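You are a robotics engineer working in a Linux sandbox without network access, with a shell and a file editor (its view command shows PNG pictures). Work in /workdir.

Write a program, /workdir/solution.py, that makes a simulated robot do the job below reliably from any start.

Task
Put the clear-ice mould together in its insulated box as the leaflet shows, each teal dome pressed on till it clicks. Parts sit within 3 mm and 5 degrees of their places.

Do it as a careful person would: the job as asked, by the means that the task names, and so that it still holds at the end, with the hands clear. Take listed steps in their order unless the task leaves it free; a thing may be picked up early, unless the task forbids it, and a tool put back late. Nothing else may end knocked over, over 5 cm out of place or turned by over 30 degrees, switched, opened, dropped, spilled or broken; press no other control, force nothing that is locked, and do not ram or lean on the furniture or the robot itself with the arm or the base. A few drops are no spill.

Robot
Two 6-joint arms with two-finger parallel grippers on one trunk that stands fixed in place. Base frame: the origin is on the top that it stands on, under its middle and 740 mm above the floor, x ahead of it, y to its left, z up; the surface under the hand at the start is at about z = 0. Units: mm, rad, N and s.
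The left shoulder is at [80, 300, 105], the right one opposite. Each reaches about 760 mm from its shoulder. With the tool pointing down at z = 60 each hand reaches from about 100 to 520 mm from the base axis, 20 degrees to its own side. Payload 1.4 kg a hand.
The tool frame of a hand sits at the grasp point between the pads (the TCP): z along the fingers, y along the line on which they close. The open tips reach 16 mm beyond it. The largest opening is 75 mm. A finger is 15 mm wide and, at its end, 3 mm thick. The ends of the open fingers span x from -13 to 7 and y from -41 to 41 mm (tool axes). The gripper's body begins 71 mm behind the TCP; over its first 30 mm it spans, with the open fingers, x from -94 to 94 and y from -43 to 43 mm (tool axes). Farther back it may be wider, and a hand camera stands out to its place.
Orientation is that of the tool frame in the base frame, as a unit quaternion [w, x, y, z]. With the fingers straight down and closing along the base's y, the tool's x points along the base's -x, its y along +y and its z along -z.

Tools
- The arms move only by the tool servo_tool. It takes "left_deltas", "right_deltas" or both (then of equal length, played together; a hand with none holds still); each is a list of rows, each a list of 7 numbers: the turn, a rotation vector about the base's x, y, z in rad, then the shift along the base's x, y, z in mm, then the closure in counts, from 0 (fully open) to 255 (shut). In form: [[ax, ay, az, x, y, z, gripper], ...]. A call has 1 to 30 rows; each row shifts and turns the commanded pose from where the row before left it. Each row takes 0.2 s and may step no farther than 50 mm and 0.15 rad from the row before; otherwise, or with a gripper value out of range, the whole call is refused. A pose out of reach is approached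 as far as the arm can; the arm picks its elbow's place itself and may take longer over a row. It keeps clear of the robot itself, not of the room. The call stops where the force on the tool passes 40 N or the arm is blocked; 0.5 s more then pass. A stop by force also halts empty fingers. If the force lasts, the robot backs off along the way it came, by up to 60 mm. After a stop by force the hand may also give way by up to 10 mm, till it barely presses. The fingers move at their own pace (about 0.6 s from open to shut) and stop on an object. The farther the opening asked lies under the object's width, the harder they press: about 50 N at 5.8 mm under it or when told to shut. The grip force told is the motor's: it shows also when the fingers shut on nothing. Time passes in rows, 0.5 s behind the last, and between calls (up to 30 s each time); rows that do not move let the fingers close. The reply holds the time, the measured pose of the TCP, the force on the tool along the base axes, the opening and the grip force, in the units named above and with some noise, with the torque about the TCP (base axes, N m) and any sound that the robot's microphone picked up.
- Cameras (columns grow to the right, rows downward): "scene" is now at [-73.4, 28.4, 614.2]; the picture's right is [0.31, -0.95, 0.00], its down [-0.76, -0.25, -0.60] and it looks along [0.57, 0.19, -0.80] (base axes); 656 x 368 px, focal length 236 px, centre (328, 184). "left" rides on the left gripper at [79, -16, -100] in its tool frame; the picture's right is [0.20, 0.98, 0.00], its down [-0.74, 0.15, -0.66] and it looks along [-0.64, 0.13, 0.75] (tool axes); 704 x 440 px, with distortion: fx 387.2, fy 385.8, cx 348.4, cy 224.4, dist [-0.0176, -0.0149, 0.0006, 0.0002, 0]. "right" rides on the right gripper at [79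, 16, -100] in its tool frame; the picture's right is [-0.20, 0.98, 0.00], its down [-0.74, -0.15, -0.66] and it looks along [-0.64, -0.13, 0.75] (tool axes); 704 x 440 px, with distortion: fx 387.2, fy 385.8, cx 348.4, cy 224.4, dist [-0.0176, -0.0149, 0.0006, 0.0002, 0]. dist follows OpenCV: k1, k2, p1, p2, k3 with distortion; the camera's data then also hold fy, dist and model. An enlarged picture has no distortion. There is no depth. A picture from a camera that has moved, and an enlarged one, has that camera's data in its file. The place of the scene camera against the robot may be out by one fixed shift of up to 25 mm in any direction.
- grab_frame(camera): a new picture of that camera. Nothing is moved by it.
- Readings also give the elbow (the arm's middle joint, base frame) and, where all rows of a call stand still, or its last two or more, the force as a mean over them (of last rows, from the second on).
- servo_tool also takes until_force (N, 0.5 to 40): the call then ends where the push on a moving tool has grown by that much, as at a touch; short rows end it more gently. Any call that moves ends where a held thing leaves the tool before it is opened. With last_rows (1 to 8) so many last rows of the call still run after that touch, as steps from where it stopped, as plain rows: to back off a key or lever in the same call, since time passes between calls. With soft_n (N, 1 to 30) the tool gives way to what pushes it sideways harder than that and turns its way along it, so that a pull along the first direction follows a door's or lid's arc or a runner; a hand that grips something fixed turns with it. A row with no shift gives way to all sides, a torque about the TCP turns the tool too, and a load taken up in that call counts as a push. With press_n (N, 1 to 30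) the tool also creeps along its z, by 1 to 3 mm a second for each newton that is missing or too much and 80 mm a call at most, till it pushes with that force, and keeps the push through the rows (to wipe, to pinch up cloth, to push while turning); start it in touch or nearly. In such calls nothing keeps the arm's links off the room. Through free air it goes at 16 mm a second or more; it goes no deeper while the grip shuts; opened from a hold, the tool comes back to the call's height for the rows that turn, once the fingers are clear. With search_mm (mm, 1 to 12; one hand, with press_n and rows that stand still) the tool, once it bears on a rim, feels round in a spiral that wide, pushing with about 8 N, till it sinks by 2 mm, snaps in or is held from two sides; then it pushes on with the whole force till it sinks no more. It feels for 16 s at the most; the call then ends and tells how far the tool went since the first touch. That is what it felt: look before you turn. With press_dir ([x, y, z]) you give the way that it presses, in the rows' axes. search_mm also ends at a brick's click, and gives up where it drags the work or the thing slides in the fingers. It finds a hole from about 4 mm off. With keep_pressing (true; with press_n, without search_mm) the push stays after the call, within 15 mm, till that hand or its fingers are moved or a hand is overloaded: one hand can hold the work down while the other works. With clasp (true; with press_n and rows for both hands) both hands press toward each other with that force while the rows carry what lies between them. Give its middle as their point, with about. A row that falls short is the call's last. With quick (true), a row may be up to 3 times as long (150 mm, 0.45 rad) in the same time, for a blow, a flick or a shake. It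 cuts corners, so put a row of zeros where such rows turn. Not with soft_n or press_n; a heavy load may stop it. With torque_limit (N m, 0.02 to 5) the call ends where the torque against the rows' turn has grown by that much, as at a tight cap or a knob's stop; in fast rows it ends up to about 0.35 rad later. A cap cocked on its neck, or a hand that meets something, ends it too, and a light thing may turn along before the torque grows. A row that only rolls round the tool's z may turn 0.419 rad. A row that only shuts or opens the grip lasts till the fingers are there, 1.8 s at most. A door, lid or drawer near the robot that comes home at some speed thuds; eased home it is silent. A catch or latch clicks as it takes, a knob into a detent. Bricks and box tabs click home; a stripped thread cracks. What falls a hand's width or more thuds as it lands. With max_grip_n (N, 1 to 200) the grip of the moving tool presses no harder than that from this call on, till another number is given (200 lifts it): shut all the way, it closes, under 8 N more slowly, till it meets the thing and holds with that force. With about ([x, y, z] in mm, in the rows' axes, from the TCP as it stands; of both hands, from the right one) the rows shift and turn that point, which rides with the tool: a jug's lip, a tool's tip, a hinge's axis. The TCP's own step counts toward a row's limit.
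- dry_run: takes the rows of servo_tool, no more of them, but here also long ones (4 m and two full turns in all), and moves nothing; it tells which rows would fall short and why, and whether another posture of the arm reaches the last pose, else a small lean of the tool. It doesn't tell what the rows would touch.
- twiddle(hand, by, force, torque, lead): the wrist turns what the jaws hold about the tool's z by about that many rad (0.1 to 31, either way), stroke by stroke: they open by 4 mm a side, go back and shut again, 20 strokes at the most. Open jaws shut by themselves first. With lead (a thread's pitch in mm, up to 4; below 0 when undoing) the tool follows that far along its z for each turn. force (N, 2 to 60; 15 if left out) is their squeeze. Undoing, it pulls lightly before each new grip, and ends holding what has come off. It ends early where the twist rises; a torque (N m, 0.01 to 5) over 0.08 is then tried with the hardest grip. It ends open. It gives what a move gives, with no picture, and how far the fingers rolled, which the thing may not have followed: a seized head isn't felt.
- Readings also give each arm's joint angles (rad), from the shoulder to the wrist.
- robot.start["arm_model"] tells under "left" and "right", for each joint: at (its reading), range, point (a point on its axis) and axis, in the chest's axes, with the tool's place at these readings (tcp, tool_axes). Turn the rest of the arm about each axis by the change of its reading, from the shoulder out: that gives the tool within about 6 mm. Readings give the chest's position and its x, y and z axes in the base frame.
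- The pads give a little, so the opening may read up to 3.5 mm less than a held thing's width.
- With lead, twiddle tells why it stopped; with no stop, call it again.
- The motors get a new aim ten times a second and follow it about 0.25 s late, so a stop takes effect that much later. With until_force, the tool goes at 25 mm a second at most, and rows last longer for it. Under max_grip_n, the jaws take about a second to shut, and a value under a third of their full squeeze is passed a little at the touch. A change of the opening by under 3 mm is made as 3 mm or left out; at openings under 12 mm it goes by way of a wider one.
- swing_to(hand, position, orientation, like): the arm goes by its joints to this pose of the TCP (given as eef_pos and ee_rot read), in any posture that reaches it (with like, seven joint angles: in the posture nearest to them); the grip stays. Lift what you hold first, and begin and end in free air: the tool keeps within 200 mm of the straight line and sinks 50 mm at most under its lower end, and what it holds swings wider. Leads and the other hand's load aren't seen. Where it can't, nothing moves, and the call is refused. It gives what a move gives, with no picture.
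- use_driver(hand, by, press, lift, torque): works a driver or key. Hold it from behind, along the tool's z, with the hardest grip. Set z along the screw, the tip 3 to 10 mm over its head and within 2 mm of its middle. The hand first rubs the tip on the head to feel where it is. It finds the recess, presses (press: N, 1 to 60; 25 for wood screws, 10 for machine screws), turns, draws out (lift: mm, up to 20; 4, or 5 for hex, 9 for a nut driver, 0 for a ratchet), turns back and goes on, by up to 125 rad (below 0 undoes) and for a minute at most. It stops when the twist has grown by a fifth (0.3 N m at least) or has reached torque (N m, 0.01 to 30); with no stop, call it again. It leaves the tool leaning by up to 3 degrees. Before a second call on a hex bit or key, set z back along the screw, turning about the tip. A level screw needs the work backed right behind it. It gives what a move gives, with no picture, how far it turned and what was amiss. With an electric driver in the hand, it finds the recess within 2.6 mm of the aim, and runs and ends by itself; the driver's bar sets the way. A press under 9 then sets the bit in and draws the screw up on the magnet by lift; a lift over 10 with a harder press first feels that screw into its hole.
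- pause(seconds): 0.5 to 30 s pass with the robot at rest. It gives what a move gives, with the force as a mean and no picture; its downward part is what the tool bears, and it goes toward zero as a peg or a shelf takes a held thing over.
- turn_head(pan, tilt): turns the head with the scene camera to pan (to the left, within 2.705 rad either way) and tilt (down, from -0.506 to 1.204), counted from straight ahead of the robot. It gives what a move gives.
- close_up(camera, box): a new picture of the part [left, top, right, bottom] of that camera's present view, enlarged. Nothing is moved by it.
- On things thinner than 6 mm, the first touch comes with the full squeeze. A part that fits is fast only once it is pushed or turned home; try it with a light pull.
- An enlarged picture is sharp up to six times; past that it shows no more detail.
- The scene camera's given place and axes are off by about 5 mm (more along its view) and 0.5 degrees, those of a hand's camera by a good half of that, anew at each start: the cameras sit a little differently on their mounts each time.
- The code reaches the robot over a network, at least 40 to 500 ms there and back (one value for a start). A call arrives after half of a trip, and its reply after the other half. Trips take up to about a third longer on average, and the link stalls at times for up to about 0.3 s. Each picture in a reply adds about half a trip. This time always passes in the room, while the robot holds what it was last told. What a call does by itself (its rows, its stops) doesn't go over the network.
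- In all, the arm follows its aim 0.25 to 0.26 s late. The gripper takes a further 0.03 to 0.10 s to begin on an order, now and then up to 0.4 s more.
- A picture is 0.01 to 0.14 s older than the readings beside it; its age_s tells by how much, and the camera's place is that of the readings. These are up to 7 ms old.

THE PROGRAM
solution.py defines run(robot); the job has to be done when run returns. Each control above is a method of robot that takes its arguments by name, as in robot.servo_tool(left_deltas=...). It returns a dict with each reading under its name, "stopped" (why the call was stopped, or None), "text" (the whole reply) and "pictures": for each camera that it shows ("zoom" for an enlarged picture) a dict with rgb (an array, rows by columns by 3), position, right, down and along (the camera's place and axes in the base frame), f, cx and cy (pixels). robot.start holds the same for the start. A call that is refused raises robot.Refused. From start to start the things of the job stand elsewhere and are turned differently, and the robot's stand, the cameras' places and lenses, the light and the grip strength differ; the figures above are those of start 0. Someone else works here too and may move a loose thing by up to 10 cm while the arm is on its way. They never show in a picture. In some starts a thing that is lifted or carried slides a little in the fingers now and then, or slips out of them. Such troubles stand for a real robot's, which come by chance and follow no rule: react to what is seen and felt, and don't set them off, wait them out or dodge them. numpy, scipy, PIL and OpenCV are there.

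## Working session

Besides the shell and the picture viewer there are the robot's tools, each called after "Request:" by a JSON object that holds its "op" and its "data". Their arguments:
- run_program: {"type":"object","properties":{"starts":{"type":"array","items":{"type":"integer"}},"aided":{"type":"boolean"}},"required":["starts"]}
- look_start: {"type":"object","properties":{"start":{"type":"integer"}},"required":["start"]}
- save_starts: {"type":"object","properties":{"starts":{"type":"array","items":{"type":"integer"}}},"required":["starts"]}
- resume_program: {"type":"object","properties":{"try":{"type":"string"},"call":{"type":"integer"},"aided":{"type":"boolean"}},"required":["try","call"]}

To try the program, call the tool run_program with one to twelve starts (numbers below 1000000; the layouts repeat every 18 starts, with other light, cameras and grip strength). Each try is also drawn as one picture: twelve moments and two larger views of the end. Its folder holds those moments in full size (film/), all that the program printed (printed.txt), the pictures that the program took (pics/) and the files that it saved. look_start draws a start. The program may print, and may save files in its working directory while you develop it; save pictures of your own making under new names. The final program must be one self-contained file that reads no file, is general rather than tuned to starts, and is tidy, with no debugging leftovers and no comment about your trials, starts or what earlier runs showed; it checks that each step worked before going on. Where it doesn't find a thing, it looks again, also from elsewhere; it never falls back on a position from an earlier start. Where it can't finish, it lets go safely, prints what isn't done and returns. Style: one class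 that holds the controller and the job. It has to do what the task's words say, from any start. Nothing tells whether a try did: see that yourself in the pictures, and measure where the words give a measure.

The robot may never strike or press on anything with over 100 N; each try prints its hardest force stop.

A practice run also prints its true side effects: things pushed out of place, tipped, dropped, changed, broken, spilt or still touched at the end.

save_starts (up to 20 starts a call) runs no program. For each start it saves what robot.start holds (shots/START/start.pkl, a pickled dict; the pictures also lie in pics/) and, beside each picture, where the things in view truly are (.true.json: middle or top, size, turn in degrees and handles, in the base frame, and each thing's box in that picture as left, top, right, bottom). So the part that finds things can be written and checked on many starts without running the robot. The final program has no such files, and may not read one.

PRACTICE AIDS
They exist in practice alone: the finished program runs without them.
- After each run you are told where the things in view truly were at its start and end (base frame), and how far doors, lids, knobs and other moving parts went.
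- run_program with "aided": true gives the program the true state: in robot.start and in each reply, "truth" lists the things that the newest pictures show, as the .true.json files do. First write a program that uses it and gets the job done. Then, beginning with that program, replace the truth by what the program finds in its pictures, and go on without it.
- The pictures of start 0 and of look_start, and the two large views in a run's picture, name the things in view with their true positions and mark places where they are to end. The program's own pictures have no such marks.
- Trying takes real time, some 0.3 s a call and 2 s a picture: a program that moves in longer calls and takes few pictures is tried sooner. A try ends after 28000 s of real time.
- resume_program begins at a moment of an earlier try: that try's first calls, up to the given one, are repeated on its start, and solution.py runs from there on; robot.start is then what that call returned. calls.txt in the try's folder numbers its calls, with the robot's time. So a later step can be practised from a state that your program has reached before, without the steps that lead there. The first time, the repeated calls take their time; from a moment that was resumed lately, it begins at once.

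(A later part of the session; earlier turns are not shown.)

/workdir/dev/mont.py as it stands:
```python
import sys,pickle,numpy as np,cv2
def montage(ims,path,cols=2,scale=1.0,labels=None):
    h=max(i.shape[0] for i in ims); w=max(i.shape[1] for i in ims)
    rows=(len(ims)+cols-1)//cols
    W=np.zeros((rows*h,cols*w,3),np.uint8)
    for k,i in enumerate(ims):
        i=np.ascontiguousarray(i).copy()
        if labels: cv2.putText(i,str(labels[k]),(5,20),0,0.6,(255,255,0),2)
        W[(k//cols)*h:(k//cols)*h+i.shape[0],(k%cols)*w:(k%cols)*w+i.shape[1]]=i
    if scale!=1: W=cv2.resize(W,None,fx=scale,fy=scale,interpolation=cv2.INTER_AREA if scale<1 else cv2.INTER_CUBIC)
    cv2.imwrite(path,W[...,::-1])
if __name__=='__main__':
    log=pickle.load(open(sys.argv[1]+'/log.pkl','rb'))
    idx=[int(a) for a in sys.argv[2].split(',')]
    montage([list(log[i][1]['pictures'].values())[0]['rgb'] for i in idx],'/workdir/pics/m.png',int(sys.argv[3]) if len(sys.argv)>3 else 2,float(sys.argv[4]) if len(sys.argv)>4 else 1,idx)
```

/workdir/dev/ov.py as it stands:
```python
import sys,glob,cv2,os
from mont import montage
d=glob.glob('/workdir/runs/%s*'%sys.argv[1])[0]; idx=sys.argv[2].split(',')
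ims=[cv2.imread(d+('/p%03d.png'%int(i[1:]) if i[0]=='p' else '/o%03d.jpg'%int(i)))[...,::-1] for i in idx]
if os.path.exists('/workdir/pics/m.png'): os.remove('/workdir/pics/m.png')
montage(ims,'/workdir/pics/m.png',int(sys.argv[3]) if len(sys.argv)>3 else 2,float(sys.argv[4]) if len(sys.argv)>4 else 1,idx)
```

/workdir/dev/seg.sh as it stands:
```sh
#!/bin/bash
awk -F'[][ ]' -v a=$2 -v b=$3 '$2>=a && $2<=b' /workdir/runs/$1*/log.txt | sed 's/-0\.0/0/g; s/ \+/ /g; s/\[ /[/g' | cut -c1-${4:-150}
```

```bash
cd /workdir; dev/sum.sh 013_start | cut -c1-260
```

```text
== 013_start0
31 long l30: (-0.9 -0.3 0.7|0.4)
70 long l18: (-1.2 -0.1 0.3|0.2)
98 short l33: (-1.3 0.8 -0.5|0.3)
137 short l30: (-1.0 1.3 -0.5|0.4)
170 deck l18: (1.0 0.4 -0.2|0.2)
201 cup r48: (-1.8 -0.1 0.2|0)
222 cup r30: nopick
228 cup l30: (-0.9 -0.3 -0.7|0.3)
253 cup l12: False (0 2.5 -4.0|0.4) end@275 412s
== 013_start1
31 long l39: (-0.2 -0.1 0.4|0.4)
65 long l27: (-0.2 -0.2 0.2|0.2)
97 short l39: LOWER-F@137 (-0.1 -0.8 0.7|0.6)
153 short l30: (-0.9 0.9 -0.2|0.4)
183 deck l27: (1.0 0.6 0.1|0.1)
210 cup r36: (-0.2 -1.4 0.1|0.3)
239 cup r24: (-0.7 0.1 -0.3|0.3)
262 cup r30: (-0.1 -0.1 -0.4|0.5)
283 dome r33: !snap@20 (1.4 -1.0 0.6|0.2)
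316 dome r24: !snap@16 (0.2 -0.8 0.3|0.6)
363 dome r18: !snap@17 (-0.6 1.2 0.6|0.1)
390 vent l30: (0.5 0.8 -0.7|0.4)
427 vent l33: (-2.0 0.5 -0.2|0.6)
456 vent r45: (-2.2 -0.1 0.5|1.6) end@509 922s
== 013_start11
31 long l30: (-0.9 0 0.7|0.3)
56 long l18: (-1.2 -0.3 0.4|0.3)
112 short l30: (-0.1 0.4 0.3|0.6)
147 short l27: (0.2 -0.4 0.8|0.2)
181 deck l18: (0.9 0.6 0.1|0.2)
213 cup r39: nopick
222 cup r21: (0.9 0.1 -0.6|0.4)
248 cup r30: (0 0.4 -0.4|0.2)
269 cup l39: (0.1 -0.7 0|0.2)
294 dome r24: !snap@17 (-0.3 -0.3 1.3|0.1)
322 dome r30: !snap@12 (0.7 -0.7 0.4|0.2)
350 dome r39: nopick !stopped in row 25 (right hand): the arm was blocked; the comm
357 dome r39: !stopped in row 2 (right hand): the arm was blocked; the comma PRESS-F@395
398 dome r42: !stopped in row 2 (right hand): the arm was blocked; the comma PRESS-F@421
424 dome r45: !stopped in row 2 (right hand): the arm was blocked; the comma PRESS-F@455
458 dome r42: !stopped in row 2 (right hand): the arm was blocked (hand on s PRESS-F@491
494 dome r42: !stopped in row 2 (right hand): the arm was blocked; the comma PRESS-F@522
525 dome r45: !stopped in row 2 (right hand): the arm was blocked; the comma PRESS-F@558
561 dome r42: !stopped in row 2 (right hand): the arm was blocked; the comma PRESS-F@594
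597 dome r42: !snapstopped in row 2 (right hand): the arm was blocked; the comma (0.3 -1.9 0.4|0.1)
631 vent r45: (0.4 -0.1 -0.1|0.7)
657 vent r36: (-1.2 1.2 1.1|0.5)
699 vent r30: (-0.6 1.2 0.6|0.8) end@731 1011s
== 013_start12
38 long l27: (-0.3 -0.1 0.9|0.1)
71 long l24: (0.3 -0.7 0.4|0.3)
111 short l27: (-0.2 -0.2 0.6|0.1)
154 short l30: (0.3 0.4 0.8|0.3)
190 deck l6: (0.9 1.0 0.4|0.4)
220 cup l12: (0.4 0.1 -1.2|1.1)
246 cup l15: (0.2 0.4 -0.6|0.4)
265 cup l3: (-0.2 -0.4 -2.0|0.3)
285 dome l15: !snap@17 (0.4 0.5 0.9|0.4)
321 dome l12: !snap@13 (0.8 -0.4 0.7|0.1)
349 dome l18: !snap@17 (-0.1 -0.7 -0.9|0.2)
374 vent l24: nopick
380 vent l24: (0.8 0.6 -2.6|0.6)
405 vent l21:
431 vent l24: (-1.5 0.4 -0.3|0.6)
453 vent l3: detour fallen
479 vent l33: fallen False (1.2 -3.8 1.8|0.8)
516 vent l28: (0.8 -2.7 1.6|1.5) end@557 803s
== 013_start13
31 long l36: (-0.9 -0.4 0.5|0.6)
78 long l24: (0 -0.4 0.3|0.2)
112 short l30: (-0.7 1.8 0.2|0.8)
145 short l30: (-0.6 -1.9 0.3|0.6)
186 deck l21: (1.1 0.7 0.2|0.1)
215 cup r36: (-0.6 -0.3 -0.9|0.3)
237 cup r33: (1.0 -0.3 -0.7|0.3)
269 cup l39: (-0.4 -1.0 0.1|0.3)
293 dome r27: !stopped in row 2 (right hand): the arm was blocked; the comma PRESS-F@329
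332 dome r31: !snap@12 (-0.6 -2.0 1.0|0.6)
365 dome r36: PRESS-F@393
396 dome r40: PRESS-F@446
449 dome r40: nopick
515 dome r21: detour
604 dome l21: LOWER-F@659 LOWER-F@700 LOWER-F@741
817 dome l21: LOWER-F@874 LOWER-F@915 LOWER-F@956
1057 dome l23:
1175 dome l26: LOWER-F@1230 LOWER-F@1271 LOWER-F@1312
1389 dome l29:
1489 dome l24: LOWER-F@1557
1664 dome r37:
1774 dome l35: LOWER-F@1829 LOWER-F@1870 LOWER-F@1911
2012 dome r36: LOWER-F@2059 LOWER-F@2100 LOWER-F@2123
2193 dome l31: nopick
2258 dome l33: LOWER-F@2313 LOWER-F@2354 LOWER-F@2395
2504 dome r35: LOWER-F@2540
2631 dome r40: nopick
2696 dome l21: LOWER-F@2756 LOWER-F@2797 LOWER-F@2838
2945 dome l35: LOWER-F@3005 LOWER-F@3046 LOWER-F@3087
3188 dome r40: LOWER-F@3239 LOWER-F@3280 LOWER-F@3321
3397 dome l20: LOWER-F@3452 LOWER-F@3493 LOWER-F@3534
3615 dome r43:
3716 dome l34: nopick
3785 dome l21: LOWER-F@3839 LOWER-F@3880 LOWER-F@3921
4016 dome r35: LOWER-F@4071 LOWER-F@4112 LOWER-F@4153
4224 dome r36: nopick end@4228 5128s
== 013_start15
31 long l30: (-0.2 -0.2 0.8|0.3)
63 long l15: (-0.2 -0.4 0.3|0.2)
92 short l27: (0.2 0.5 0.6|0.5)
125 short l24: (0.4 0.6 0.7|0.2)
156 deck l12: (0.9 0.5 0.1|0.2)
191 cup l27: (0.2 -0.1 -0.3|0.3)
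214 cup l39: (0.1 -0.2 -0.2|0.3)
237 cup r45: (-0.4 0.5 -0.2|0.3)
265 dome r36: !snapstopped in row 2 (right hand): the arm was blocked; the comma (0 -0.7 0.1|0)
302 dome r27: !snap@16 (-0.3 0.3 0.8|0.2)
335 dome r39: detour
363 dome r48: !stopped in row 2 (right hand): the arm was blocked; the comma PRESS-F@400
403 dome r49: !snap@7 (0 -0.6 0.3|0.5)
435 vent r51: (-0.3 0.1 -0.7|0.4)
465 vent r42: (-0.2 0.1 0.1|0.5)
489 vent r33: nopick
503 vent l30: (0.5 0.7 -0.3|1.1) end@536 856s
== 013_start17
26 long l24: (0.6 0.1 0.6|0.2)
74 long l12: (0.8 -0.4 0.2|0.2)
101 short l24: (0.1 -0.3 0.9|0.4)
128 short l24: (1.2 -0.8 1.8|0.2)
165 deck l6: (1.2 0.7 0.2|0.2)
202 cup l15: (0.1 0.4 -0.4|0.8)
229 cup l21: (-0.2 0.5 -0.4|0.4)
251 cup r33: detour
278 cup r30: detour end@309 433s
== 013_start2
31 long l30: (0 0.3 1.0|0.4)
65 long l12: (-0.4 -0.1 0.4|0.3)
104 short l27: (0.6 1.2 0.8|0.4)
144 short l24: (0.8 1.7 1.1|0.8)
184 deck l12: (0.9 0.8 0.3|0.3)
209 cup r48: (0.3 0.3 -0.1|0.2)
230 cup r33: (1.0 -0.1 -0.6|0.3)
255 cup l48: !None left hand out of reach, approached as far as the arm can !None left hand out of reach, approached as far as the arm can !None left hand out of reach, approached as far as the arm can !None left hand out of reach, approached as far as the arm
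273 cup l30: (0.4 -1.9 -1.8|1.0)
295 dome r33: !snap@15 (1.4 -0.7 -0.4|0.5)
324 dome r36: !snap@19 (-0.5 0.1 0.3|0.3)
354 dome r45: !stopped in row 7 (right hand): the held thing left the tool;  SLIP 367 (369.5 -4.5 188.4|5.9 -7.8 -2.8)
372 dome l12: !snap@21 (0.3 -0.1 1.2|0.3)
402 vent r33: (-0.2 0.2 -0.3|0.3)
431 vent r42: (-0.3 0.6 0.1|0.4)
461 vent r45: detour nopick
479 vent l45: LOWER-F@512 LOWER-F@532 LOWER-F@548 LOWER-F@590 LOWER-F@631 LOWER-F@672
676 vent l49: False (-1.0 -2.8 -1.7|0.5)
708 vent l24: LOWER-F@756 LOWER-F@792 False (-0.6 -2.4 -2.6|0.7)
818 vent l24:
852 vent l29: nopick end@932 1346s
== 013_start4
26 long l30: (-0.8 0 1.0|0.4)
54 long l18: (-0.5 -0.1 0.5|0.3)
81 short l27: (0.7 1.0 1.4|0.5)
108 short l33: (1.3 0.6 1.4|0.9)
137 deck l9: (1.3 0.5 0.1|0.4)
162 cup l30: (-1.9 -0.1 -0.1|0.2)
188 cup l39: (1.1 -2.1 -1.0|0.4)
212 cup l36:
255 cup l37: False (-1.5 -3.0 -0.3|0.6)
284 cup l8: (0.4 -1.1 -0.9|1.9)
318 dome r42: detour nopick
325 dome l12: !snap@13 (-1.8 -0.2 0.4|0.4)
368 dome l24: !snap@17 (0.9 -0.8 -0.9|0.6) end@405 586s
== 013_start6
31 long l33: False (2.4 -4.7 3.8|2.3) end@64 105s
== 013_start7
91 long l21: (-0.2 -0.3 0.5|0.3)
124 long l12: (-1.1 -0.1 0.2|0.2)
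152 short l24: (0 1.4 0.4|0.3)
183 short l6: detour
193 short l21: (0.6 0.1 0.5|0.2)
233 deck l0: (1.0 0.6 -0.2|0.3)
262 cup l15: (-1.4 -1.2 -1.7|0.2)
283 cup l15: (0 0.2 -0.7|0.4)
305 cup l36: LOWER-F@326 LOWER-F@335 LOWER-F@344
364 cup l34: (0.4 0 -0.2|0.2)
384 dome l18:
414 dome l18: !snap@13 (-0.2 -1.9 0.6|0.2)
446 dome l27: !snap@13 (-0.6 -2.2 0.4|0.3)
470 dome r42: PRESS-F@519
522 dome r32: !snap@15 False (4.3 -2.3 5.9|0.7)
562 dome r31: !stopped in row 2 (right hand): the force on the tool passed i PRESS-F@612 !stopped in row 2 (right hand): the force on the tool passed i
615 dome r34: PRESS-F@667
670 dome r29: PRESS-F@722
725 dome r30:
753 dome r48: nopick end@822 1264s
== 013_start9
91 long l15: (-0.9 0 0.6|0.3)
122 long l12: (-0.7 -0.5 0.2|0.1)
160 short l21: (-0.4 1.8 0.1|0.6)
184 short l21: (0 1.6 0.2|0.5)
210 deck l0: (0.8 0.4 0|0.2)
265 cup l12: (-0.1 -0.2 -0.3|0.6)
287 cup l27: (0.1 0 -0.2|0.3)
307 cup l15: (-0.1 0.9 -0.2|0.5)
329 dome r24: !snap@15 (-0.2 0.2 0.6|0.1)
358 dome r36: !snap@18 (-0.2 -0.6 0.5|0.2)
391 dome l30: !snap@17 (-0.5 0.2 -1.2|0.1)
506 vent r33: (0.5 -0.2 0.3|0.9)
608 vent r42: (0.1 0.8 0.2|0.3) end@718 1108s
```

View /workdir/start0/pics/000_scene.png

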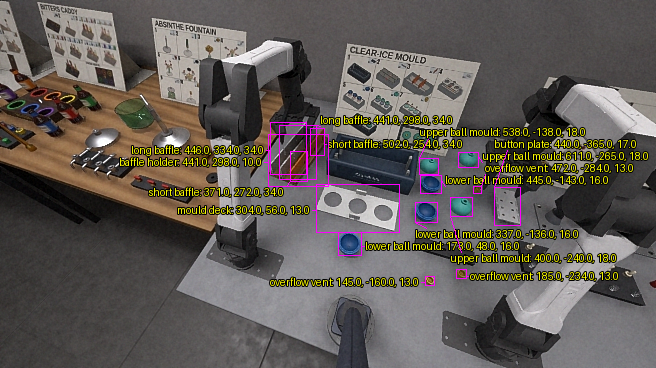

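```bash
cd /workdir; dev/seg.sh 013_start13 269 365 190 | grep -v "move" | head -90
```

```text
[269 365] o083 scene box OK share 0.68 hits 84 u2 0.3 d [0. 0. 0.] [0. 0.1 0.1] (466.6 101.1 0.8|0.0 0.1 89.6)
[269 365] o083 scene deck OK share 0.86 hits 252 u2 0.9 d [-0. -0. -0.] [0.1 0. -0. ] (465.8 102.1 73.0|-0.1 0.1 89.7)
[269 365] o083 scene cup OK share 0.78 hits 145 u2 2.8 d [0.1 0.4 0. ] [-0.6 -0.2 0.3] (466.2 103.1 59.4|0.3 0.1 17.9)
[269 365] SEATED True (1.0 -0.3 -0.7|0.3)
[269 365] PLAN cup left tilt 39 grip [0. 0. 25.5] cost 3.8 (172.4 -19.7 -0.5|0.0 0.1 0.0) -> (466.3 180.2 59.9|0.0 0.1 89.6)
[273 380] o084 left cup OK share 0.91 hits 182 u2 3.5 d [-0.4 0. -0. ] [-2. -3.6 1.6] (170.3 -21.9 -0.4|-0.1 0.1 0)
[275 382] o085 left cup OK share 0.90 hits 194 u2 1.7 d [-0.3 0.1 -0. ] [-0.2 -1.2 0.8] (170.1 -22.6 -0.3|-0.1 0.2 0)
[277 386] TAKE_HOLD True
[281 394] o086 left box OK share 1.00 hits 45 u2 1.6 d [-0.1 -0. 0.1] [0.6 -1.2 -0.2] (466.6 101.1 0.8|0.0 0.0 89.7)
[281 394] o086 left deck OK share 1.00 hits 139 u2 4.3 d [0.1 -0. -0. ] [-0.5 0.3 -0.1] (465.8 102.1 73.1|-0.1 0.1 89.7)
[281 394] o086 left cup held OK share 0.67 hits 136 u2 0.3 d [-0.2 0.2 -0.1] [-0. -0.5 0.5] (466.2 189.1 95.4|-0.4 -1.4 5.7)
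[286 399] o087 left box OK share 0.81 hits 70 u2 1.0 d [-0. 0. 0.] [0. -0.6 -0.3] (466.6 101.2 0.8|0.0 0.0 89.7)
[286 399] o087 left deck OK share 0.95 hits 148 u2 2.2 d [-0. -0. -0.] [0.5 0.2 0.1] (465.8 102.1 73.1|-0.1 0.1 89.7)
[286 399] o087 left cup held OK share 0.55 hits 106 u2 0.4 d [0.1 -0. 0. ] [0. -0.1 -0. ] (466.8 179.3 77.7|-1.2 -1.5 5.7)
[288 402] LOWER True
[288 402] PUT True
[291 407] LET_GO None
[292 407] o088 left box OK share 1.00 hits 108 u2 0.3 d [-0. 0. 0.] [-0.3 0.1 0.1] (466.6 101.2 0.8|0.0 0.0 89.7)
[292 407] o088 left deck FAIL share 0.10 hits 16 u2 0.3 d [0. 0. 0.] [-0. -0.1 -0. ] 
[292 407] o088 left cup OK share 0.83 hits 126 u2 2.2 d [0.6 -0.5 -0. ] [0.8 -1.8 -2.8] (466.9 177.9 59.3|-0.2 0.2 5.7)
[293 407] o089 scene box OK share 0.66 hits 139 u2 0.2 d [0. -0. 0.] [-0. 0.1 0.1] (466.5 101.3 0.8|0.0 0.0 89.7)
[293 407] o089 scene deck FAIL share 0.41 hits 131 u2 1.2 d [0. 0. 0.] [-0.1 -0.1 0. ] 
[293 407] o089 scene cup OK share 0.74 hits 142 u2 12.5 d [0.3 0.2 0. ] [0.4 2. 0.9] (467.1 179.7 60.1|0.1 0.3 5.8)
[293 407] SEATED True (-0.4 -1.0 0.1|0.3)
[293 407] PLAN dome right tilt 27 grip [-0. 0. 11.] cost 2.9 (484.5 -208.2 -0.1|0 0 0.0) -> (465.9 23.5 87.1|0.0 0.0 89.6)
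[296 420] o090 right dome OK share 0.86 hits 109 u2 0.9 d [-0.1 -0.1 -0. ] [1.4 1.5 1. ] (485.2 -207.1 0.0|-0.1 0 0.0)
[298 422] o091 right dome OK share 0.89 hits 115 u2 0.2 d [-0. -0. -0.] [-0.2 0.6 0.4] (484.9 -206.5 0.1|-0.1 0 0.0)
[300 426] TAKE_HOLD True
[304 433] o092 right box OK share 0.82 hits 46 u2 0.7 d [0.1 0.1 0. ] [-0.1 0.6 -0.8] (466.5 101.2 0.8|0.0 0.0 89.7)
[304 433] o092 right deck OK share 0.82 hits 125 u2 16.6 d [0.1 -0.3 0.1] [0. -1.4 -0.7] (465.7 102.1 73.1|-0.1 0.0 89.7)
[304 433] o092 right cup FAIL share 0.30 hits 42 u2 0.2 d [0. -0. -0.] [-0.1 -0.1 0. ] 
[304 433] o092 right dome held OK share 0.57 hits 70 u2 0.1 d [0.1 -0.2 0. ] [0.6 0.2 0. ] (462.0 19.1 125.2|-0.6 -1.3 53.4)
[307 437] o093 right box OK share 0.73 hits 81 u2 7.5 d [-0. 0.1 -0.1] [-0.6 1.1 0.7] (466.5 101.2 0.8|0.0 0.0 89.7)
[307 437] o093 right deck FAIL share 0.25 hits 43 u2 0.2 d [0. -0. -0.] [-0.1 0. 0. ] 
[307 437] o093 right cup FAIL share 0.11 hits 10 u2 0.0 d [-0. 0. 0.] [0. 0. 0.] 
[307 437] o093 right dome held FAIL share 0.48 hits 60 u2 0.3 d [0.1 0.1 0. ] [-0.2 -0. 0.1] 
[308 437] o094 right box OK share 0.77 hits 85 u2 1.1 d [-0. 0. -0.] [-0.2 0. 0.1] (466.5 101.2 0.8|0.0 0.0 89.7)
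[308 437] o094 right deck FAIL share 0.26 hits 45 u2 0.8 d [0. -0.1 -0. ] [-0.1 0. -0.1] 
[308 437] o094 right cup FAIL share 0.15 hits 13 u2 0.0 d [-0. 0. 0.] [0. 0. 0.1] 
[308 437] o094 right dome held OK share 0.57 hits 72 u2 0.1 d [-0. 0.2 0. ] [-0.3 -0.1 0.2] (467.0 23.3 98.5|-0.3 -1.0 53.7)
[315 444] o095 right box OK share 0.91 hits 99 u2 5.4 d [-0. 0.2 -0. ] [-0.8 0.3 0.6] (466.5 101.2 0.8|0.0 0.0 89.7)
[315 444] o095 right deck FAIL share 0.10 hits 17 u2 0.1 d [-0. -0. -0.] [-0. -0. -0.] 
[315 444] o095 right cup FAIL share 0.12 hits 13 u2 0.0 d [0. -0. 0.] [-0. -0. -0.] 
[315 444] o095 right dome held OK share 0.62 hits 77 u2 0.1 d [-0.1 -0.1 -0. ] [-0. -0. 0.] (466.1 24.1 103.1|0 -1.9 53.9)
[317 445] o096 right box OK share 0.90 hits 99 u2 1.8 d [0. 0.1 0. ] [0.1 -0. -0.4] (466.5 101.2 0.8|0.0 0.0 89.7)
[317 445] o096 right deck FAIL share 0.09 hits 14 u2 0.2 d [-0. -0. -0.] [-0.1 -0. -0. ] 
[317 445] o096 right cup FAIL share 0.12 hits 12 u2 0.0 d [0. -0. 0.] [0. -0. -0.] 
[317 445] o096 right dome held OK share 0.56 hits 70 u2 0.1 d [-0. 0. -0.] [-0.1 0. 0. ] (465.8 24.1 102.4|0 -1.8 53.9)
[320 450] LOWER True
[320 450] PUT True
[328 458] !! servo_tool stopped in row 2 (right hand): the arm was blocked; the commanded pose is now the measured one stopped in row 2 (right hand): the arm was blocked; the commanded pose 
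[329 459] PRESS False
[332 463] LET_GO None
[332 463] PLAN dome right tilt 31 grip [0. 0. 11.] cost 6.3 (466.8 23.6 89.9|-0.7 -0.2 53.9) -> (465.9 23.5 87.1|0.0 0.0 89.7)
[335 468] o097 right dome OK share 0.83 hits 100 u2 0.7 d [0.7 0. 0. ] [1.2 0.1 -1.7] (467.4 24.6 88.4|-0.1 -0.2 53.9)
[337 470] o098 right dome OK share 0.70 hits 91 u2 0.3 d [-0. 0.1 -0. ] [-0.6 -1.3 -0.2] (468.1 23.5 88.3|-0.1 -0.2 53.9)
[343 478] TAKE_HOLD True
[347 483] o099 right box OK share 0.71 hits 42 u2 0.8 d [-0.1 -0.1 0. ] [1. -0.5 0.5] (466.5 101.1 0.8|0.0 0.0 89.7)
[347 483] o099 right deck FAIL share 0.49 hits 67 u2 5.0 d [0.1 0. -0.1] [-0.1 -1.2 -0.2] 
[347 483] o099 right cup FAIL share 0.13 hits 18 u2 0.5 d [0. -0. -0.] [0.1 -0.3 -0.3] 
[347 483] o099 right dome held OK share 0.60 hits 75 u2 0.4 d [-0.2 -0.3 0. ] [-0.5 0.2 1.1] (459.1 21.5 121.3|-0.1 -1.3 41.5)
[351 488] o100 right box OK share 0.71 hits 40 u2 1.2 d [-0.1 -0.1 0. ] [0.6 -0.6 0.9] (466.5 101.1 0.8|0.0 0.0 89.7)
[351 488] o100 right deck OK share 0.60 hits 110 u2 11.7 d [0. -0.2 -0.2] [-1.2 -2.5 -1.2] (465.7 102.0 73.1|-0.1 0.0 89.8)
[351 488] o100 right cup FAIL share 0.14 hits 12 u2 0.2 d [0. 0. 0.] [-0. -0.1 -0. ] 
[351 488] o100 right dome held OK share 0.58 hits 73 u2 0.1 d [-0.1 -0.1 0. ] [0.1 -0.1 -0. ] (462.9 24.8 100.4|-0.9 -1.1 41.6)
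[354 490] o101 right box OK share 0.71 hits 40 u2 0.6 d [0. -0. 0.] [0.3 0.1 -0.1] (466.6 101.1 0.7|0.0 0.0 89.7)
[354 490] o101 right deck OK share 0.65 hits 104 u2 2.0 d [-0. -0.1 -0. ] [0. 0.1 0.2] (465.7 102.0 73.1|-0.1 0.0 89.8)
[354 490] o101 right cup FAIL share 0.21 hits 21 u2 0.0 d [-0. -0. 0.] [-0. -0. -0.] 
[354 490] o101 right dome held OK share 0.63 hits 79 u2 0.1 d [-0.1 -0.1 0. ] [-0. 0. 0.] (466.1 23.3 101.7|-2.0 -1.6 41.2)
[356 493] LOWER True
[356 493] PUT True
[359 496] !! servo_tool None heard: snap
[360 498] PRESS True
[363 502] LET_GO None
[364 502] o102 right box OK share 0.82 hits 59 u2 0.8 d [-0. 0.1 0. ] [-0.8 0. -0. ] (466.6 101.1 0.7|0.0 0.0 89.7)
[364 502] o102 right deck FAIL share 0.24 hits 31 u2 0.4 d [-0. -0. -0.] [-0.1 -0.2 -0.1] 
[364 502] o102 right cup FAIL share 0.16 hits 4 u2 0.0 d [0. -0. 0.] [-0. -0. -0.] 
[364 502] o102 right dome OK share 0.68 hits 83 u2 1.3 d [1.5 0.2 0. ] [-0.1 -1.5 0. ] (467.9 22.9 88.0|-0.6 -0.1 41.2)
[365 502] o103 scene box OK share 0.78 hits 79 u2 0.3 d [0. 0. 0.] [0. 0. 0.] (466.5 101.2 0.7|0.0 0.0 89.7)
[365 502] o103 scene deck FAIL share 0.28 hits 61 u2 2.5 d [0. -0. -0.] [-0. -0. 0.2] 
[365 502] o103 scene cup FAIL None 
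[365 502] o103 scene dome FAIL None 
[365 502] SEATED True (-0.6 -2.0 1.0|0.6)
[365 502] PLAN dome right tilt 36 grip [-0. 0. 11.] cost 7.4 (172.3 -180.8 -0.1|0 0.0 0) -> (466.1 103.0 87.4|0.0 0.0 89.7)
```

```bash
cd /workdir/dev; python3 ov.py 013_start13 87,88,89,95 2 1
```

```text
(no output)
```

View /workdir/pics/m.png

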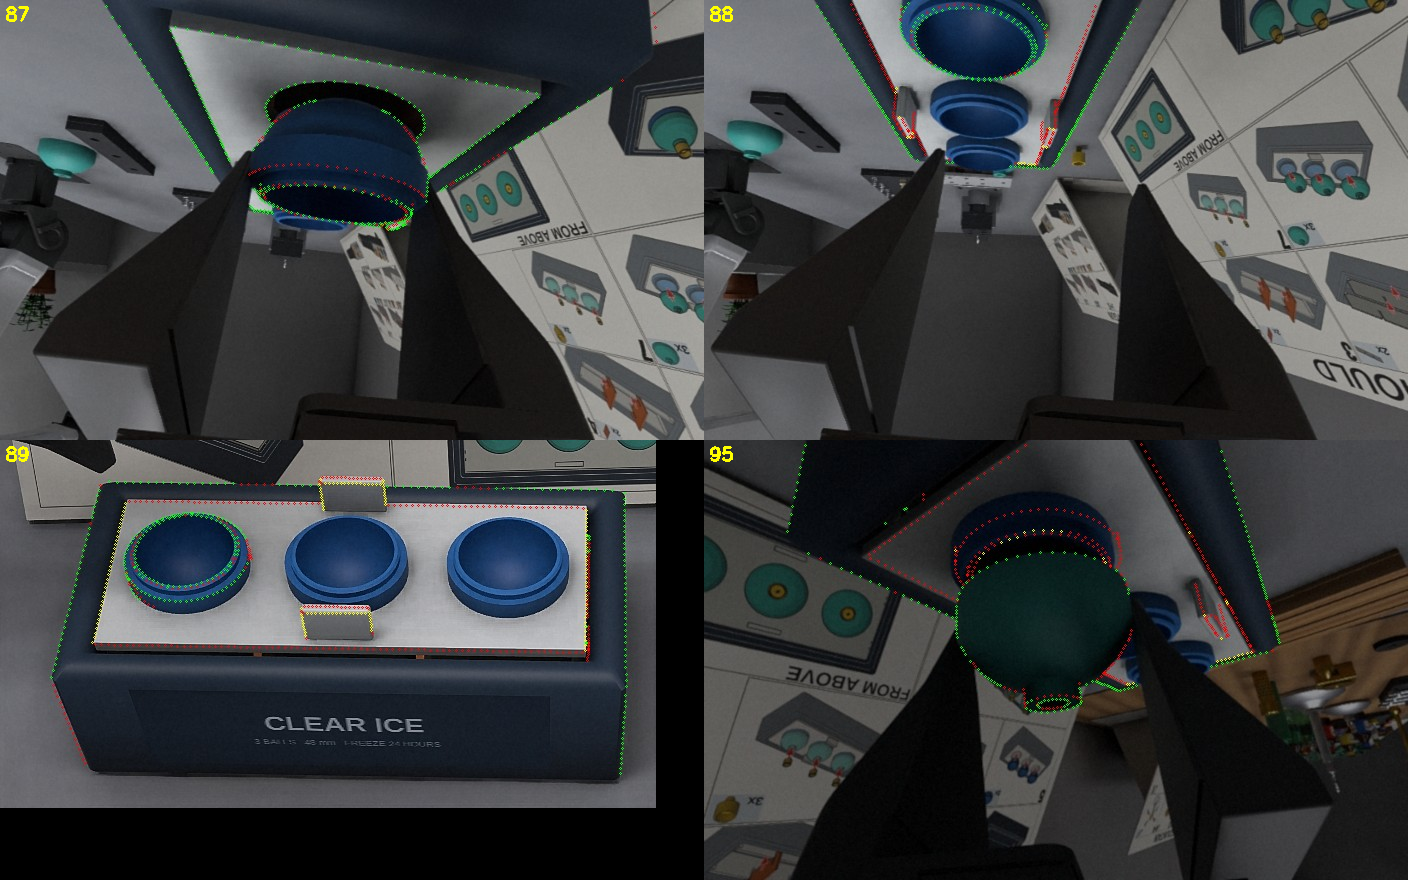

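```bash
cd /workdir; dev/seg.sh 013_start7 305 384 170 | sed 's/ d \[[^]]*\]//' | head -120
```

```text
[305 502] o121 scene box OK share 0.63 hits 63 u2 2.3 [0. 0.1 -0.1] (414.8 150.6 0.6|0.0 0.1 89.9)
[305 502] o121 scene deck OK share 0.81 hits 247 u2 8.1 [-0.1 0. -0.4] (414.0 151.2 72.6|-0.3 0.1 89.8)
[305 502] o121 scene cup OK share 0.85 hits 156 u2 1.9 [-0.2 0.3 0.1] (413.9 151.1 58.9|-0.1 0.5 29.8)
[305 502] SEATED True (0.0 0.2 -0.7|0.4)
[305 502] PLAN cup left tilt 36 grip [0. 0. 25.5] cost 4.1 (461.7 -53.9 -0.2|0 0.1 0) -> (414.4 229.2 59.4|0.0 0.1 89.9)
[306 509] move l 19 z 104.9 e [0.9 -2.6 4.4] eq [-1 -15 13 -21 -3 0] F [-1 2 0] gap 75.1 
[307 509] o122 left cup OK share 0.75 hits 144 u2 0.6 [-0.4 1.8 0.4] (461.2 -52.2 -0.2|0 0.1 0)
[308 512] move l 6 z 55.2 e [-2.7 2.7 -5.6] eq [-2 -9 37 -17 3 -1] F [-1 1 0] gap 75.1 
[309 512] o123 left cup OK share 0.68 hits 146 u2 0.2 [0. -0.5 0. ] (461.2 -52.8 -0.2|0.0 0.1 0.0)
[310 514] move l 2 z 56.5 e [-0.5 0.8 -4.5] eq [0 -4 26 -20 2 0] F [-2 3 -1] gap 75.1 
[311 515] move l 1 z 59.4 e [0.2 -0.3 -0.6] eq [0 -2 7 -8 1 0] F [2 -2 1] gap 75.1 
[312 516] move l 4 z 34.0 e [-1.3 0.6 -0.4] eq [-2 -13 25 -17 4 1] F [0 0 1] gap 75.1 
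[313 517] move l 1 z 32.0 e [-0.3 -0.7 -2.4] eq [-1 -3 16 -17 -2 1] F [2 -2 0] gap 75.1 
[314 520] move l 6 z 28.1 e [-1.5 0.6 -3.9] eq [-1 0 14 -8 0 0] F [0 0 0] gap 58.1 
[314 520] TAKE_HOLD True
[315 521] move l 3 (458.9 -50.7 9.1|-0.1 0.4 0.1) e [-1.3 1.6 -4.9] eq [0 -2 22 -13 0 0] F [1 0 -1] gap 58.1 
[316 523] move l 4 (439.8 -55.0 59.7|-0.5 0.3 0.2) e [-0.5 0.1 -2.7] eq [0 -7 22 -17 -3 0] F [0 0 -2] gap 58.1 
[317 529] move l 25 (406.7 229.2 92.5|0.1 -2.0 -18.2) e [-1.6 1.1 -2.5] eq [4 0 7 1 -3 0] F [0 -1 0] gap 58.1 
[318 529] o124 left box OK share 0.97 hits 62 u2 0.3 [0.4 0.2 -0. ] (414.9 150.5 0.6|0.0 0.1 89.9)
[318 529] o124 left deck OK share 0.78 hits 171 u2 5.4 [-0.7 0.5 0.3] (414.1 151.1 72.6|-0.3 0.2 89.8)
[318 529] o124 left cup held OK share 0.58 hits 115 u2 5.6 [0.5 0.3 5.4] (407.8 229.6 97.4|0.1 -2.4 -18.2)
[319 532] move l 6 (414.4 228.2 75.1|0.1 -2.2 -18.2) e [-1.2 -0.5 -1.4] eq [-2 0 4 1 0 1] F [0 0 1] gap 58.1 
[320 533] move l 1 (415.6 228.2 75.7|0.1 -2.5 -18.0) e [0. -0.2 0. ] eq [0 0 0 -1 -1 3] F [0 0 -1] gap 58.1 
[321 533] o125 left box OK share 0.86 hits 43 u2 0.6 [0.1 -0.4 0.4] (414.9 150.6 0.6|0.0 0.1 89.9)
[321 533] o125 left deck OK share 0.78 hits 161 u2 0.2 [0.1 -0. -0.1] (414.1 151.1 72.6|-0.3 0.2 89.8)
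[321 533] o125 left cup held OK share 0.58 hits 107 u2 0.4 [0.1 0.1 -0. ] (415.5 228.1 75.3|0.2 -2.4 -18.1)
[322 535] move l 5 (417.0 228.0 68.4|0.1 -1.5 -18.0) e [2.1 -1.1 7.5] eq [-3 -19 -1 -8 2 0] F [-3 0 3] gap 58.1 
[323 537] move l 3 (417.5 227.8 68.1|0.1 -1.5 -18.0) e [0.9 -0.3 7.2] eq [0 -20 -2 -1 0 0] F [-5 1 7] gap 58.1 
[324 538] move l 3 (418.7 227.7 68.4|0.2 -1.5 -18.0) e [1.5 -0.2 7.4] eq [0 -17 -6 2 2 0] F [-5 1 6] gap 58.1 
[325 540] move l 3 (418.2 227.4 67.5|0.1 -1.3 -18.1) e [-0.1 -0.4 6.6] eq [-1 -20 0 2 -1 0] F [-6 1 11] gap 58.1 push 4
[326 541] move l 2 (417.7 227.1 66.9|0.1 -1.0 -18.1) e [-0.2 -0.6 6. ] eq [-2 -16 -3 6 0 0] F [-4 2 15] gap 58.1 push 8
[326 541] LOWER False
[327 543] move l 3 (415.7 228.0 83.4|0.3 -3.8 -18.1) e [-0.3 0.2 -1.2] eq [0 0 5 -4 1 2] F [1 -1 1] gap 58.1 
[328 543] o126 left box OK share 0.86 hits 18 u2 0.1 [-0. -0.2 0.2] (414.9 150.6 0.6|0.0 0.1 89.9)
[328 543] o126 left deck OK share 0.77 hits 173 u2 3.0 [-0.6 -0.3 0.1] (414.0 151.1 72.6|-0.3 0.2 89.8)
[328 543] o126 left cup held OK share 0.62 hits 123 u2 0.0 [0.1 0. -0. ] (415.2 228.7 83.1|0.3 -3.8 -18.0)
[329 545] move l 1 (415.4 228.8 77.3|0.3 -2.9 -17.9) e [0.1 0. -0.4] eq [0 0 1 -2 1 0] F [-1 0 0] gap 58.1 
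[330 545] o127 left box OK share 0.92 hits 44 u2 0.3 [0.1 0.1 -0.3] (414.9 150.5 0.6|0.0 0.1 89.9)
[330 545] o127 left deck OK share 0.78 hits 167 u2 0.6 [0.1 -0.2 -0. ] (414.0 151.1 72.6|-0.3 0.2 89.8)
[330 545] o127 left cup held OK share 0.58 hits 108 u2 0.0 [0. 0. 0.] (415.3 228.7 77.6|0.3 -3.0 -17.9)
[331 548] move l 6 (415.9 228.7 68.3|0.2 -1.6 -17.9) e [1.6 -0.6 7.8] eq [-2 -21 -1 -5 2 0] F [-5 0 5] gap 58.1 
[332 549] move l 3 (416.9 228.6 68.3|0.2 -1.5 -17.9) e [1.2 -0.1 7.2] eq [0 -18 -3 0 0 0] F [-5 0 6] gap 58.1 
[333 551] move l 3 (418.0 228.3 68.3|0.3 -1.5 -17.9) e [1.4 -0.6 7.3] eq [-1 -17 -4 0 1 0] F [-4 1 5] gap 58.1 
[334 552] move l 3 (417.7 228.1 67.7|0.2 -1.4 -17.9) e [0.1 -0.3 6.8] eq [0 -20 -1 2 -1 0] F [-5 1 11] gap 58.1 push 4
[335 553] move l 2 (417.2 228.0 66.9|0.2 -0.8 -18.0) e [-0. -0.2 6.1] eq [-1 -13 -9 12 0 0] F [-5 0 15] gap 58.1 push 8
[335 553] LOWER False
[336 555] move l 3 (416.8 227.9 82.3|0.2 -3.5 -18.0) e [0.9 -0.2 -2.2] eq [0 9 -1 -2 0 3] F [1 -1 0] gap 58.1 
[337 555] o128 left box OK share 0.81 hits 17 u2 0.3 [-0.3 -0.2 0.1] (414.9 150.5 0.6|0.0 0.1 89.9)
[337 555] o128 left deck OK share 0.76 hits 172 u2 4.2 [0. -0.5 0.2] (414.0 151.1 72.6|-0.3 0.2 89.8)
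[337 555] o128 left cup held OK share 0.60 hits 119 u2 0.0 [0. 0. -0.1] (416.3 228.2 82.0|0.3 -3.5 -18.0)
[338 557] move l 1 (416.0 228.3 75.6|0.2 -2.4 -18.0) e [0.4 -1. -1.3] eq [-2 5 -1 -2 0 1] F [-1 0 -1] gap 58.1 
[339 557] o129 left box OK share 0.94 hits 45 u2 0.4 [0.1 -0.1 -0.2] (414.9 150.6 0.6|0.0 0.1 89.9)
[339 557] o129 left deck OK share 0.79 hits 164 u2 1.7 [-0.1 -0.2 0. ] (414.0 151.1 72.6|-0.3 0.2 89.8)
[339 557] o129 left cup held OK share 0.60 hits 111 u2 0.1 [-0. 0. 0.] (415.8 228.3 75.8|0.2 -2.5 -17.9)
[340 559] move l 5 (415.7 228.1 68.0|0.1 -1.2 -18.0) e [0.8 -0.8 7.4] eq [-2 -21 0 -2 2 0] F [-4 1 5] gap 58.1 
[341 561] move l 3 (417.4 227.7 68.2|0.2 -1.2 -18.0) e [1.8 -0.3 7. ] eq [-1 -14 -6 1 2 0] F [-4 0 7] gap 58.1 
[342 562] move l 3 (418.9 227.6 68.4|0.3 -1.2 -17.9) e [1.9 -0.3 7.4] eq [0 -16 -5 0 1 0] F [-5 1 6] gap 58.1 
[343 564] move l 3 (418.4 227.2 67.5|0.1 -0.9 -17.9) e [-0.1 -0.5 6.6] eq [-1 -18 -4 6 -1 2] F [-5 1 10] gap 58.1 push 4
[344 565] move l 2 (417.8 227.7 67.1|0.2 -0.4 -18.0) e [-0.1 0.3 6.3] eq [0 -15 -6 10 0 -2] F [-6 1 14] gap 58.1 push 8
[344 565] LOWER False
[345 567] move l 3 (415.5 227.8 81.6|0.2 -3.3 -18.1) e [-0.3 0. -2.8] eq [0 6 2 -1 0 3] F [1 -1 0] gap 58.1 
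[345 567] PUT False
[347 575] move l 32 (451.6 -51.0 23.2|-0.4 0.2 -0.1) e [-5.1 2.5 -3.8] eq [-4 -2 14 10 0 -2] F [-2 2 0] gap 58.1 
[348 575] o130 left box FAIL None 
[348 575] o130 left long baffle FAIL None 
[348 575] o130 left long baffle FAIL None 
[348 575] o130 left cup held OK share 0.64 hits 126 u2 0.0 [-0.2 -0. 0. ] (451.5 -51.0 23.2|-0.4 0.3 -0.2)
[349 578] move l 5 (458.0 -56.1 6.4|-1.0 -0.3 -0.2) e [-1.6 -0.1 -1.5] eq [-2 8 -11 15 0 4] F [0 1 0] gap 58.1 
[350 579] move l 1 (462.6 -58.0 8.8|-1.3 -1.6 0.1) e [0.9 -3.6 0.9] eq [-2 0 -2 -11 -5 2] F [0 1 -1] gap 58.1 
[351 580] move l 1 (461.6 -54.9 8.7|-0.5 -1.5 0.1) e [-0.5 -0.5 0.2] eq [-1 -1 1 -1 1 1] F [-1 1 0] gap 58.1 
[352 580] o131 left box FAIL None 
[352 580] o131 left long baffle FAIL None 
[352 580] o131 left long baffle FAIL None 
[352 580] o131 left cup held OK share 0.69 hits 137 u2 0.0 [-0. 0. -0.] (461.6 -54.9 8.7|-0.5 -1.5 0.1)
[353 582] move l 5 (460.6 -53.7 0.3|0.3 -0.9 0.2) e [0.3 -1. 5.4] eq [-1 -9 -2 2 2 2] F [-3 3 1] gap 57.7 
[354 584] move l 2 (460.5 -54.0 0.2|0.2 -1.0 0.2) e [0.5 -0.9 5.2] eq [0 -11 1 -1 0 0] F [-1 2 3] gap 57.7 
[355 585] move l 2 (460.9 -53.8 0.0|0.2 -1.0 0.2) e [1.2 -0. 5.1] eq [2 -10 0 0 0 0] F [-2 2 2] gap 57.7 
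[356 586] move l 2 (460.8 -53.4 -1.0|0.3 -0.9 0.1) e [0.4 -0.4 4.1] eq [0 -9 2 -2 -2 -2] F [-2 1 8] gap 57.7 push 4
[357 588] move l 2 (462.6 -53.3 1.2|-0.3 -1.0 0.4) e [2.5 -0.5 5.1] eq [-2 -4 -8 1 16 5] F [1 -2 3] gap 57.7 
[358 589] move l 2 (462.7 -53.3 0.2|-0.2 -1.0 0.4) e [0.4 -1.1 5.2] eq [-2 -9 -2 1 2 0] F [-2 0 3] gap 57.7 
[359 590] move l 2 (462.5 -53.6 0.0|-0.2 -1.0 0.3) e [0.1 -1.3 5.1] eq [-2 -10 0 0 0 0] F [-2 2 3] gap 57.7 
[360 592] move l 2 (462.8 -53.4 -0.2|-0.2 -1.0 0.4) e [0.8 -0.4 4.9] eq [1 -9 -1 0 0 0] F [-3 3 4] gap 57.7 
[361 593] move l 2 (462.9 -53.7 -0.9|0 -1.0 0.3) e [0.6 -0.9 4.1] eq [-1 -7 -2 0 2 -2] F [-2 0 8] gap 57.7 push 4
[361 593] LOWER True
[361 593] PUT True
[362 594] move l 3 z 18.8 e [-0.5 -0.1 -7.1] eq [0 15 -2 -1 -2 2] F [1 -1 0] gap 67.0 
[363 596] move l 3 z 39.9 e [-0.1 -0.7 -1.7] eq [-1 -2 10 -12 0 0] F [0 1 0] gap 67.0 
[364 598] move l 4 z 83.9 e [0. 0.2 -1.3] eq [1 -2 8 -5 -2 4] F [-1 0 -1] gap 67.0 
[364 598] LET_GO None
[364 598] PLAN cup left tilt 34 grip [0. 0. 25.5] cost 5.6 (462.9 -53.7 -0.9|0 -1.0 0.3) -> (414.4 229.1 59.4|0.0 0.1 89.9)
[365 600] move l 5 z 101.7 e [-0.3 -1. 0.9] eq [-4 1 -3 1 7 3] F [-3 2 -2] gap 74.7 
[366 600] o132 left cup OK share 0.70 hits 141 u2 0.2 [0.7 0.2 0.6] (463.5 -53.5 -0.4|0.0 -0.3 0.3)
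[367 603] move l 6 z 61.1 e [-0.6 -0.3 0.1] eq [-2 4 -8 7 1 -2] F [-1 0 1] gap 74.7 
[368 603] o133 left cup OK share 0.64 hits 138 u2 0.4 [-0.7 -0.1 0.3] (462.8 -53.7 -0.2|0.1 -0.2 0.3)
[369 605] move l 4 z 33.2 e [-1.1 -2.2 -1.4] eq [-3 8 -11 7 -3 6] F [-1 0 1] gap 74.7 
[370 606] move l 1 z 33.9 e [-1. -1.5 0.4] eq [-1 -1 -1 0 -6 2] F [-1 1 0] gap 74.7 
[371 608] move l 1 z 34.6 e [-0. -0.8 0.3] eq [-2 -1 2 -3 3 4] F [1 0 0] gap 74.7 
[372 610] move l 6 z 34.7 e [0.5 -0.1 0.1] eq [0 0 0 -2 0 0] F [0 1 0] gap 57.7 
[372 610] TAKE_HOLD True
[373 611] move l 4 (463.5 -54.0 13.3|0.4 -0.2 0.6) e [-0. 0.3 -4.7] eq [0 -1 20 -17 0 -2] F [-2 3 -1] gap 57.7 
[374 613] move l 4 (445.7 -59.5 68.2|-0.1 -0.3 0.7) e [0.8 -1.7 1.3] eq [0 4 -12 0 -4 0] F [-1 3 -2] gap 57.7 
[375 620] move l 28 (409.2 229.7 92.8|1.2 -1.5 -42.1) e [-0.5 -0.8 -2.2] eq [-4 4 2 -1 5 5] F [0 0 1] gap 57.7 
[376 620] o134 left box OK share 0.87 hits 67 u2 1.5 [0.7 0.5 -0.1] (414.8 150.5 0.6|0.0 0.1 89.9)
[376 620] o134 left deck OK share 0.66 hits 154 u2 14.7 [-0.3 -0.7 0.4] (414.0 151.1 72.7|-0.3 0.2 89.8)
[376 620] o134 left cup held OK share 0.63 hits 122 u2 0.9 [-1. -0.1 0.9] (408.2 229.9 93.3|0.9 -1.5 -42.2)
[377 622] move l 5 (416.2 229.0 75.1|1.1 -1.7 -42.1) e [0.5 -0.4 -1.1] eq [-2 7 -5 3 2 1] F [0 -1 1] gap 57.7 
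[378 622] o135 left box OK share 0.86 hits 60 u2 0.7 [0.3 0.3 -0.1] (414.8 150.6 0.6|0.0 0.1 89.9)
[378 622] o135 left deck OK share 0.72 hits 152 u2 5.0 [-0.3 -0.5 0.1] (414.0 151.0 72.7|-0.3 0.2 89.8)
[378 622] o135 left cup held OK share 0.64 hits 121 u2 0.1 [0. 0. 0.] (416.1 228.8 75.2|1.1 -1.8 -42.1)
[379 625] move l 5 (414.6 228.6 61.7|-0.2 0.1 -42.1) e [-0.1 -0.6 1.1] eq [-1 -3 0 0 -2 0] F [0 0 0] gap 57.7 
[379 625] LOWER True
[379 625] PUT True
[380 626] move l 3 z 95.7 e [0. -0.4 0.1] eq [-2 0 0 0 2 0] F [0 -1 0] gap 67.7 
[381 628] move l 4 z 116.9 e [0.4 -0.8 -2. ] eq [-3 0 10 -13 3 2] F [0 0 -1] gap 67.7 
[382 630] move l 4 z 162.8 e [0.8 -0.3 0.1] eq [-2 -6 8 -13 3 1] F [0 -1 -1] gap 67.7 
[382 630] LET_GO None
[383 630] o136 left box OK share 0.79 hits 66 u2 1.6 [-0. -1. 0.8] (414.9 150.6 0.6|0.0 0.1 89.9)
[383 630] o136 left deck OK share 0.84 hits 200 u2 5.5 [0.1 -0.3 0.1] (414.0 151.0 72.7|-0.3 0.2 89.8)
[383 630] o136 left cup OK share 0.69 hits 123 u2 1.9 [0.3 0.8 -3.2] (415.2 228.9 58.6|0.2 -0.4 -42.1)
[384 630] o137 scene box OK share 0.71 hits 80 u2 2.4 [0. 0.1 -0.1] (414.8 150.5 0.6|0.0 0.1 89.9)
```

```bash
cd /workdir/dev; cat > q1.py <<'E'
from lib import *
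run,a,b=sys.argv[1],int(sys.argv[2]),int(sys.argv[3])
np.set_printoptions(precision=3,suppress=True,linewidth=200)
for m in pickle.load(open(f'/workdir/runs/{run}/moves.pkl','rb')):
    if a<=m['n']<=b: print(m['n'],m['hand'][0],'q',m['q'],'dq',np.round((m['q']-m['q0'])*1e3).astype(int),'want',np.round((m['path'][-1]-m['q0'])*1e3).astype(int),'cmd-q',np.round((m['cmd']-m['q'])*1e3).astype(int))
E
python3 q1.py 013_start7 300 320; python3 q1.py 013_start7 363 372; python3 - <<'E'
import pickle,numpy as np
s=pickle.load(open('/workdir/shots/0/start.pkl','rb'))
print(np.array(s['arm_model']['left']['range']))
E
```

```text
300 l q [-0.4    0.34  -0.046 -0.548 -0.037 -0.14 ] dq [ 0 37  0 -1  2  0] want [ 0 41  0  0  0  0] cmd-q [ 0 20 -3  1 -2  0]
301 l q [-0.4    0.339 -0.046 -0.548 -0.037 -0.141] dq [ 0 -1  0  0  0 -1] want [0 0 0 0 0 0] cmd-q [ 0 -2 -3  0  0  1]
302 l q [-0.397  0.331 -0.12  -0.462 -0.036 -0.141] dq [  2  -9 -74  86   0   0] want [  2 -13 -76  90  -1  -2] cmd-q [  5 -26 -19  16   0   0]
303 l q [-0.391  0.322 -0.288 -0.289 -0.04  -0.15 ] dq [   6   -9 -168  174   -4   -9] want [   6   -6 -183  188   -2   -7] cmd-q [  6  18 -33  28 -10  -7]
306 l q [-0.874  0.841 -0.824 -0.356  0.551  0.972] dq [-483  519 -536  -68  591 1122] want [-482  534 -549  -47  594 1122] cmd-q [ -4  37 -31  10  14   9]
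308 l q [-0.856  0.827 -0.603 -0.547  0.551  0.944] dq [  18  -14  221 -191    0  -28] want [  19   -5  183 -174   -3  -27] cmd-q [  7  31 -26   5 -14  -8]
310 l q [-0.85   0.836 -0.623 -0.545  0.551  0.944] dq [  6   9 -19   3   0   0] want [  6  13 -45  22  -2   1] cmd-q [  7  32 -48  32   0   0]
311 l q [-0.851  0.827 -0.616 -0.555  0.551  0.944] dq [  0  -9   7 -11   0   0] want [ 0 -7  0 -3 -1  1] cmd-q [  0 -26 -10  -4   0   0]
312 l q [-0.838  0.85  -0.555 -0.639  0.548  0.93 ] dq [ 13  23  61 -84  -3 -14] want [ 15  35  35 -67  -6 -15] cmd-q [  8  34 -14   5 -15 -10]
313 l q [-0.838  0.846 -0.539 -0.661  0.548  0.932] dq [ -1  -3  16 -22   0   2] want [ 0  0  0 -5  2  1] cmd-q [  1   0 -19   5   0  -2]
314 l q [-0.84   0.846 -0.525 -0.67   0.548  0.932] dq [-1  0 14 -8  0  0] want [0 0 0 0 0 0] cmd-q [  1  -3 -17   8   0   0]
315 l q [-0.839  0.839 -0.566 -0.615  0.549  0.932] dq [  1  -7 -40  54   0   0] want [  1  -5 -62  67   0  -1] cmd-q [ -1 -25 -39  25   0   0]
316 l q [-0.876  0.798 -0.695 -0.43   0.557  0.972] dq [ -37  -42 -130  185    9   40] want [ -37  -35 -152  202   12   40] cmd-q [ -6 -21 -44  33  14   9]
317 l q [-0.232 -0.141  0.492 -1.002  0.084  0.082] dq [ 644 -938 1188 -572 -473 -890] want [ 641 -938 1181 -572 -470 -890] cmd-q [  2  11   4 -13  -6  -9]
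319 l q [-0.232 -0.098  0.543 -1.093  0.085  0.082] dq [  0  43  51 -91   1   0] want [  2  43  48 -91   1  -1] cmd-q [  0  11   7 -13  -1   0]
320 l q [-0.232 -0.098  0.544 -1.098  0.087  0.084] dq [ 0  0  0 -5  2  2] want [ 0  0  0 -5  4 -1] cmd-q [  0  -3  -3 -12  12  -2]
363 l q [-0.859  0.844 -0.566 -0.616  0.564  0.951] dq [-14 -27 -35  66   4  14] want [-13 -26 -45  78   4  14] cmd-q [ -5 -26 -27  24  10   9]
364 l q [-0.885  0.82  -0.702 -0.438  0.571  0.983] dq [ -26  -24 -136  178    7   32] want [ -27  -22 -144  184   10   28] cmd-q [ -7 -25 -29  21  13   5]
365 l q [-0.867  0.885 -0.901 -0.293  0.529  0.974] dq [  17   65 -199  145  -42   -9] want [  21   64 -195  144  -49  -12] cmd-q [  8  21 -17  14 -18  -9]
367 l q [-0.834  0.897 -0.764 -0.439  0.504  0.944] dq [  33   12  136 -147  -25  -30] want [  35    8  145 -154  -26  -28] cmd-q [  8  18  19 -19 -14  -7]
369 l q [-0.824  0.918 -0.693 -0.535  0.497  0.939] dq [ 10  21  71 -95  -7  -5] want [  13   13   82 -102   -4  -11] cmd-q [ 10  14  25 -22 -10 -15]
370 l q [-0.825  0.918 -0.695 -0.532  0.502  0.939] dq [-1 -1 -1  2  5  0] want [ 0  0  0  2 12 -2] cmd-q [ 1 -2 -2 12 17  0]
371 l q [-0.827  0.916 -0.693 -0.534  0.516  0.941] dq [-2 -1  2 -2 14  2] want [ 0  0  0  1 10 -2] cmd-q [ 2 -2 -5  2 13 -2]
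372 l q [-0.827  0.916 -0.693 -0.536  0.516  0.941] dq [ 0  0  0 -2  0  0] want [0 0 0 0 0 0] cmd-q [ 0 -3 -3  2  0  0]
[[-2.58309  3.01942]
 [-1.53589  2.05949]
 [ 0.       0.     ]
 [ 0.03491  3.05433]
 [-1.53589  1.53589]
 [ 0.03491  3.10669]
 [-2.05949  2.05949]]
```

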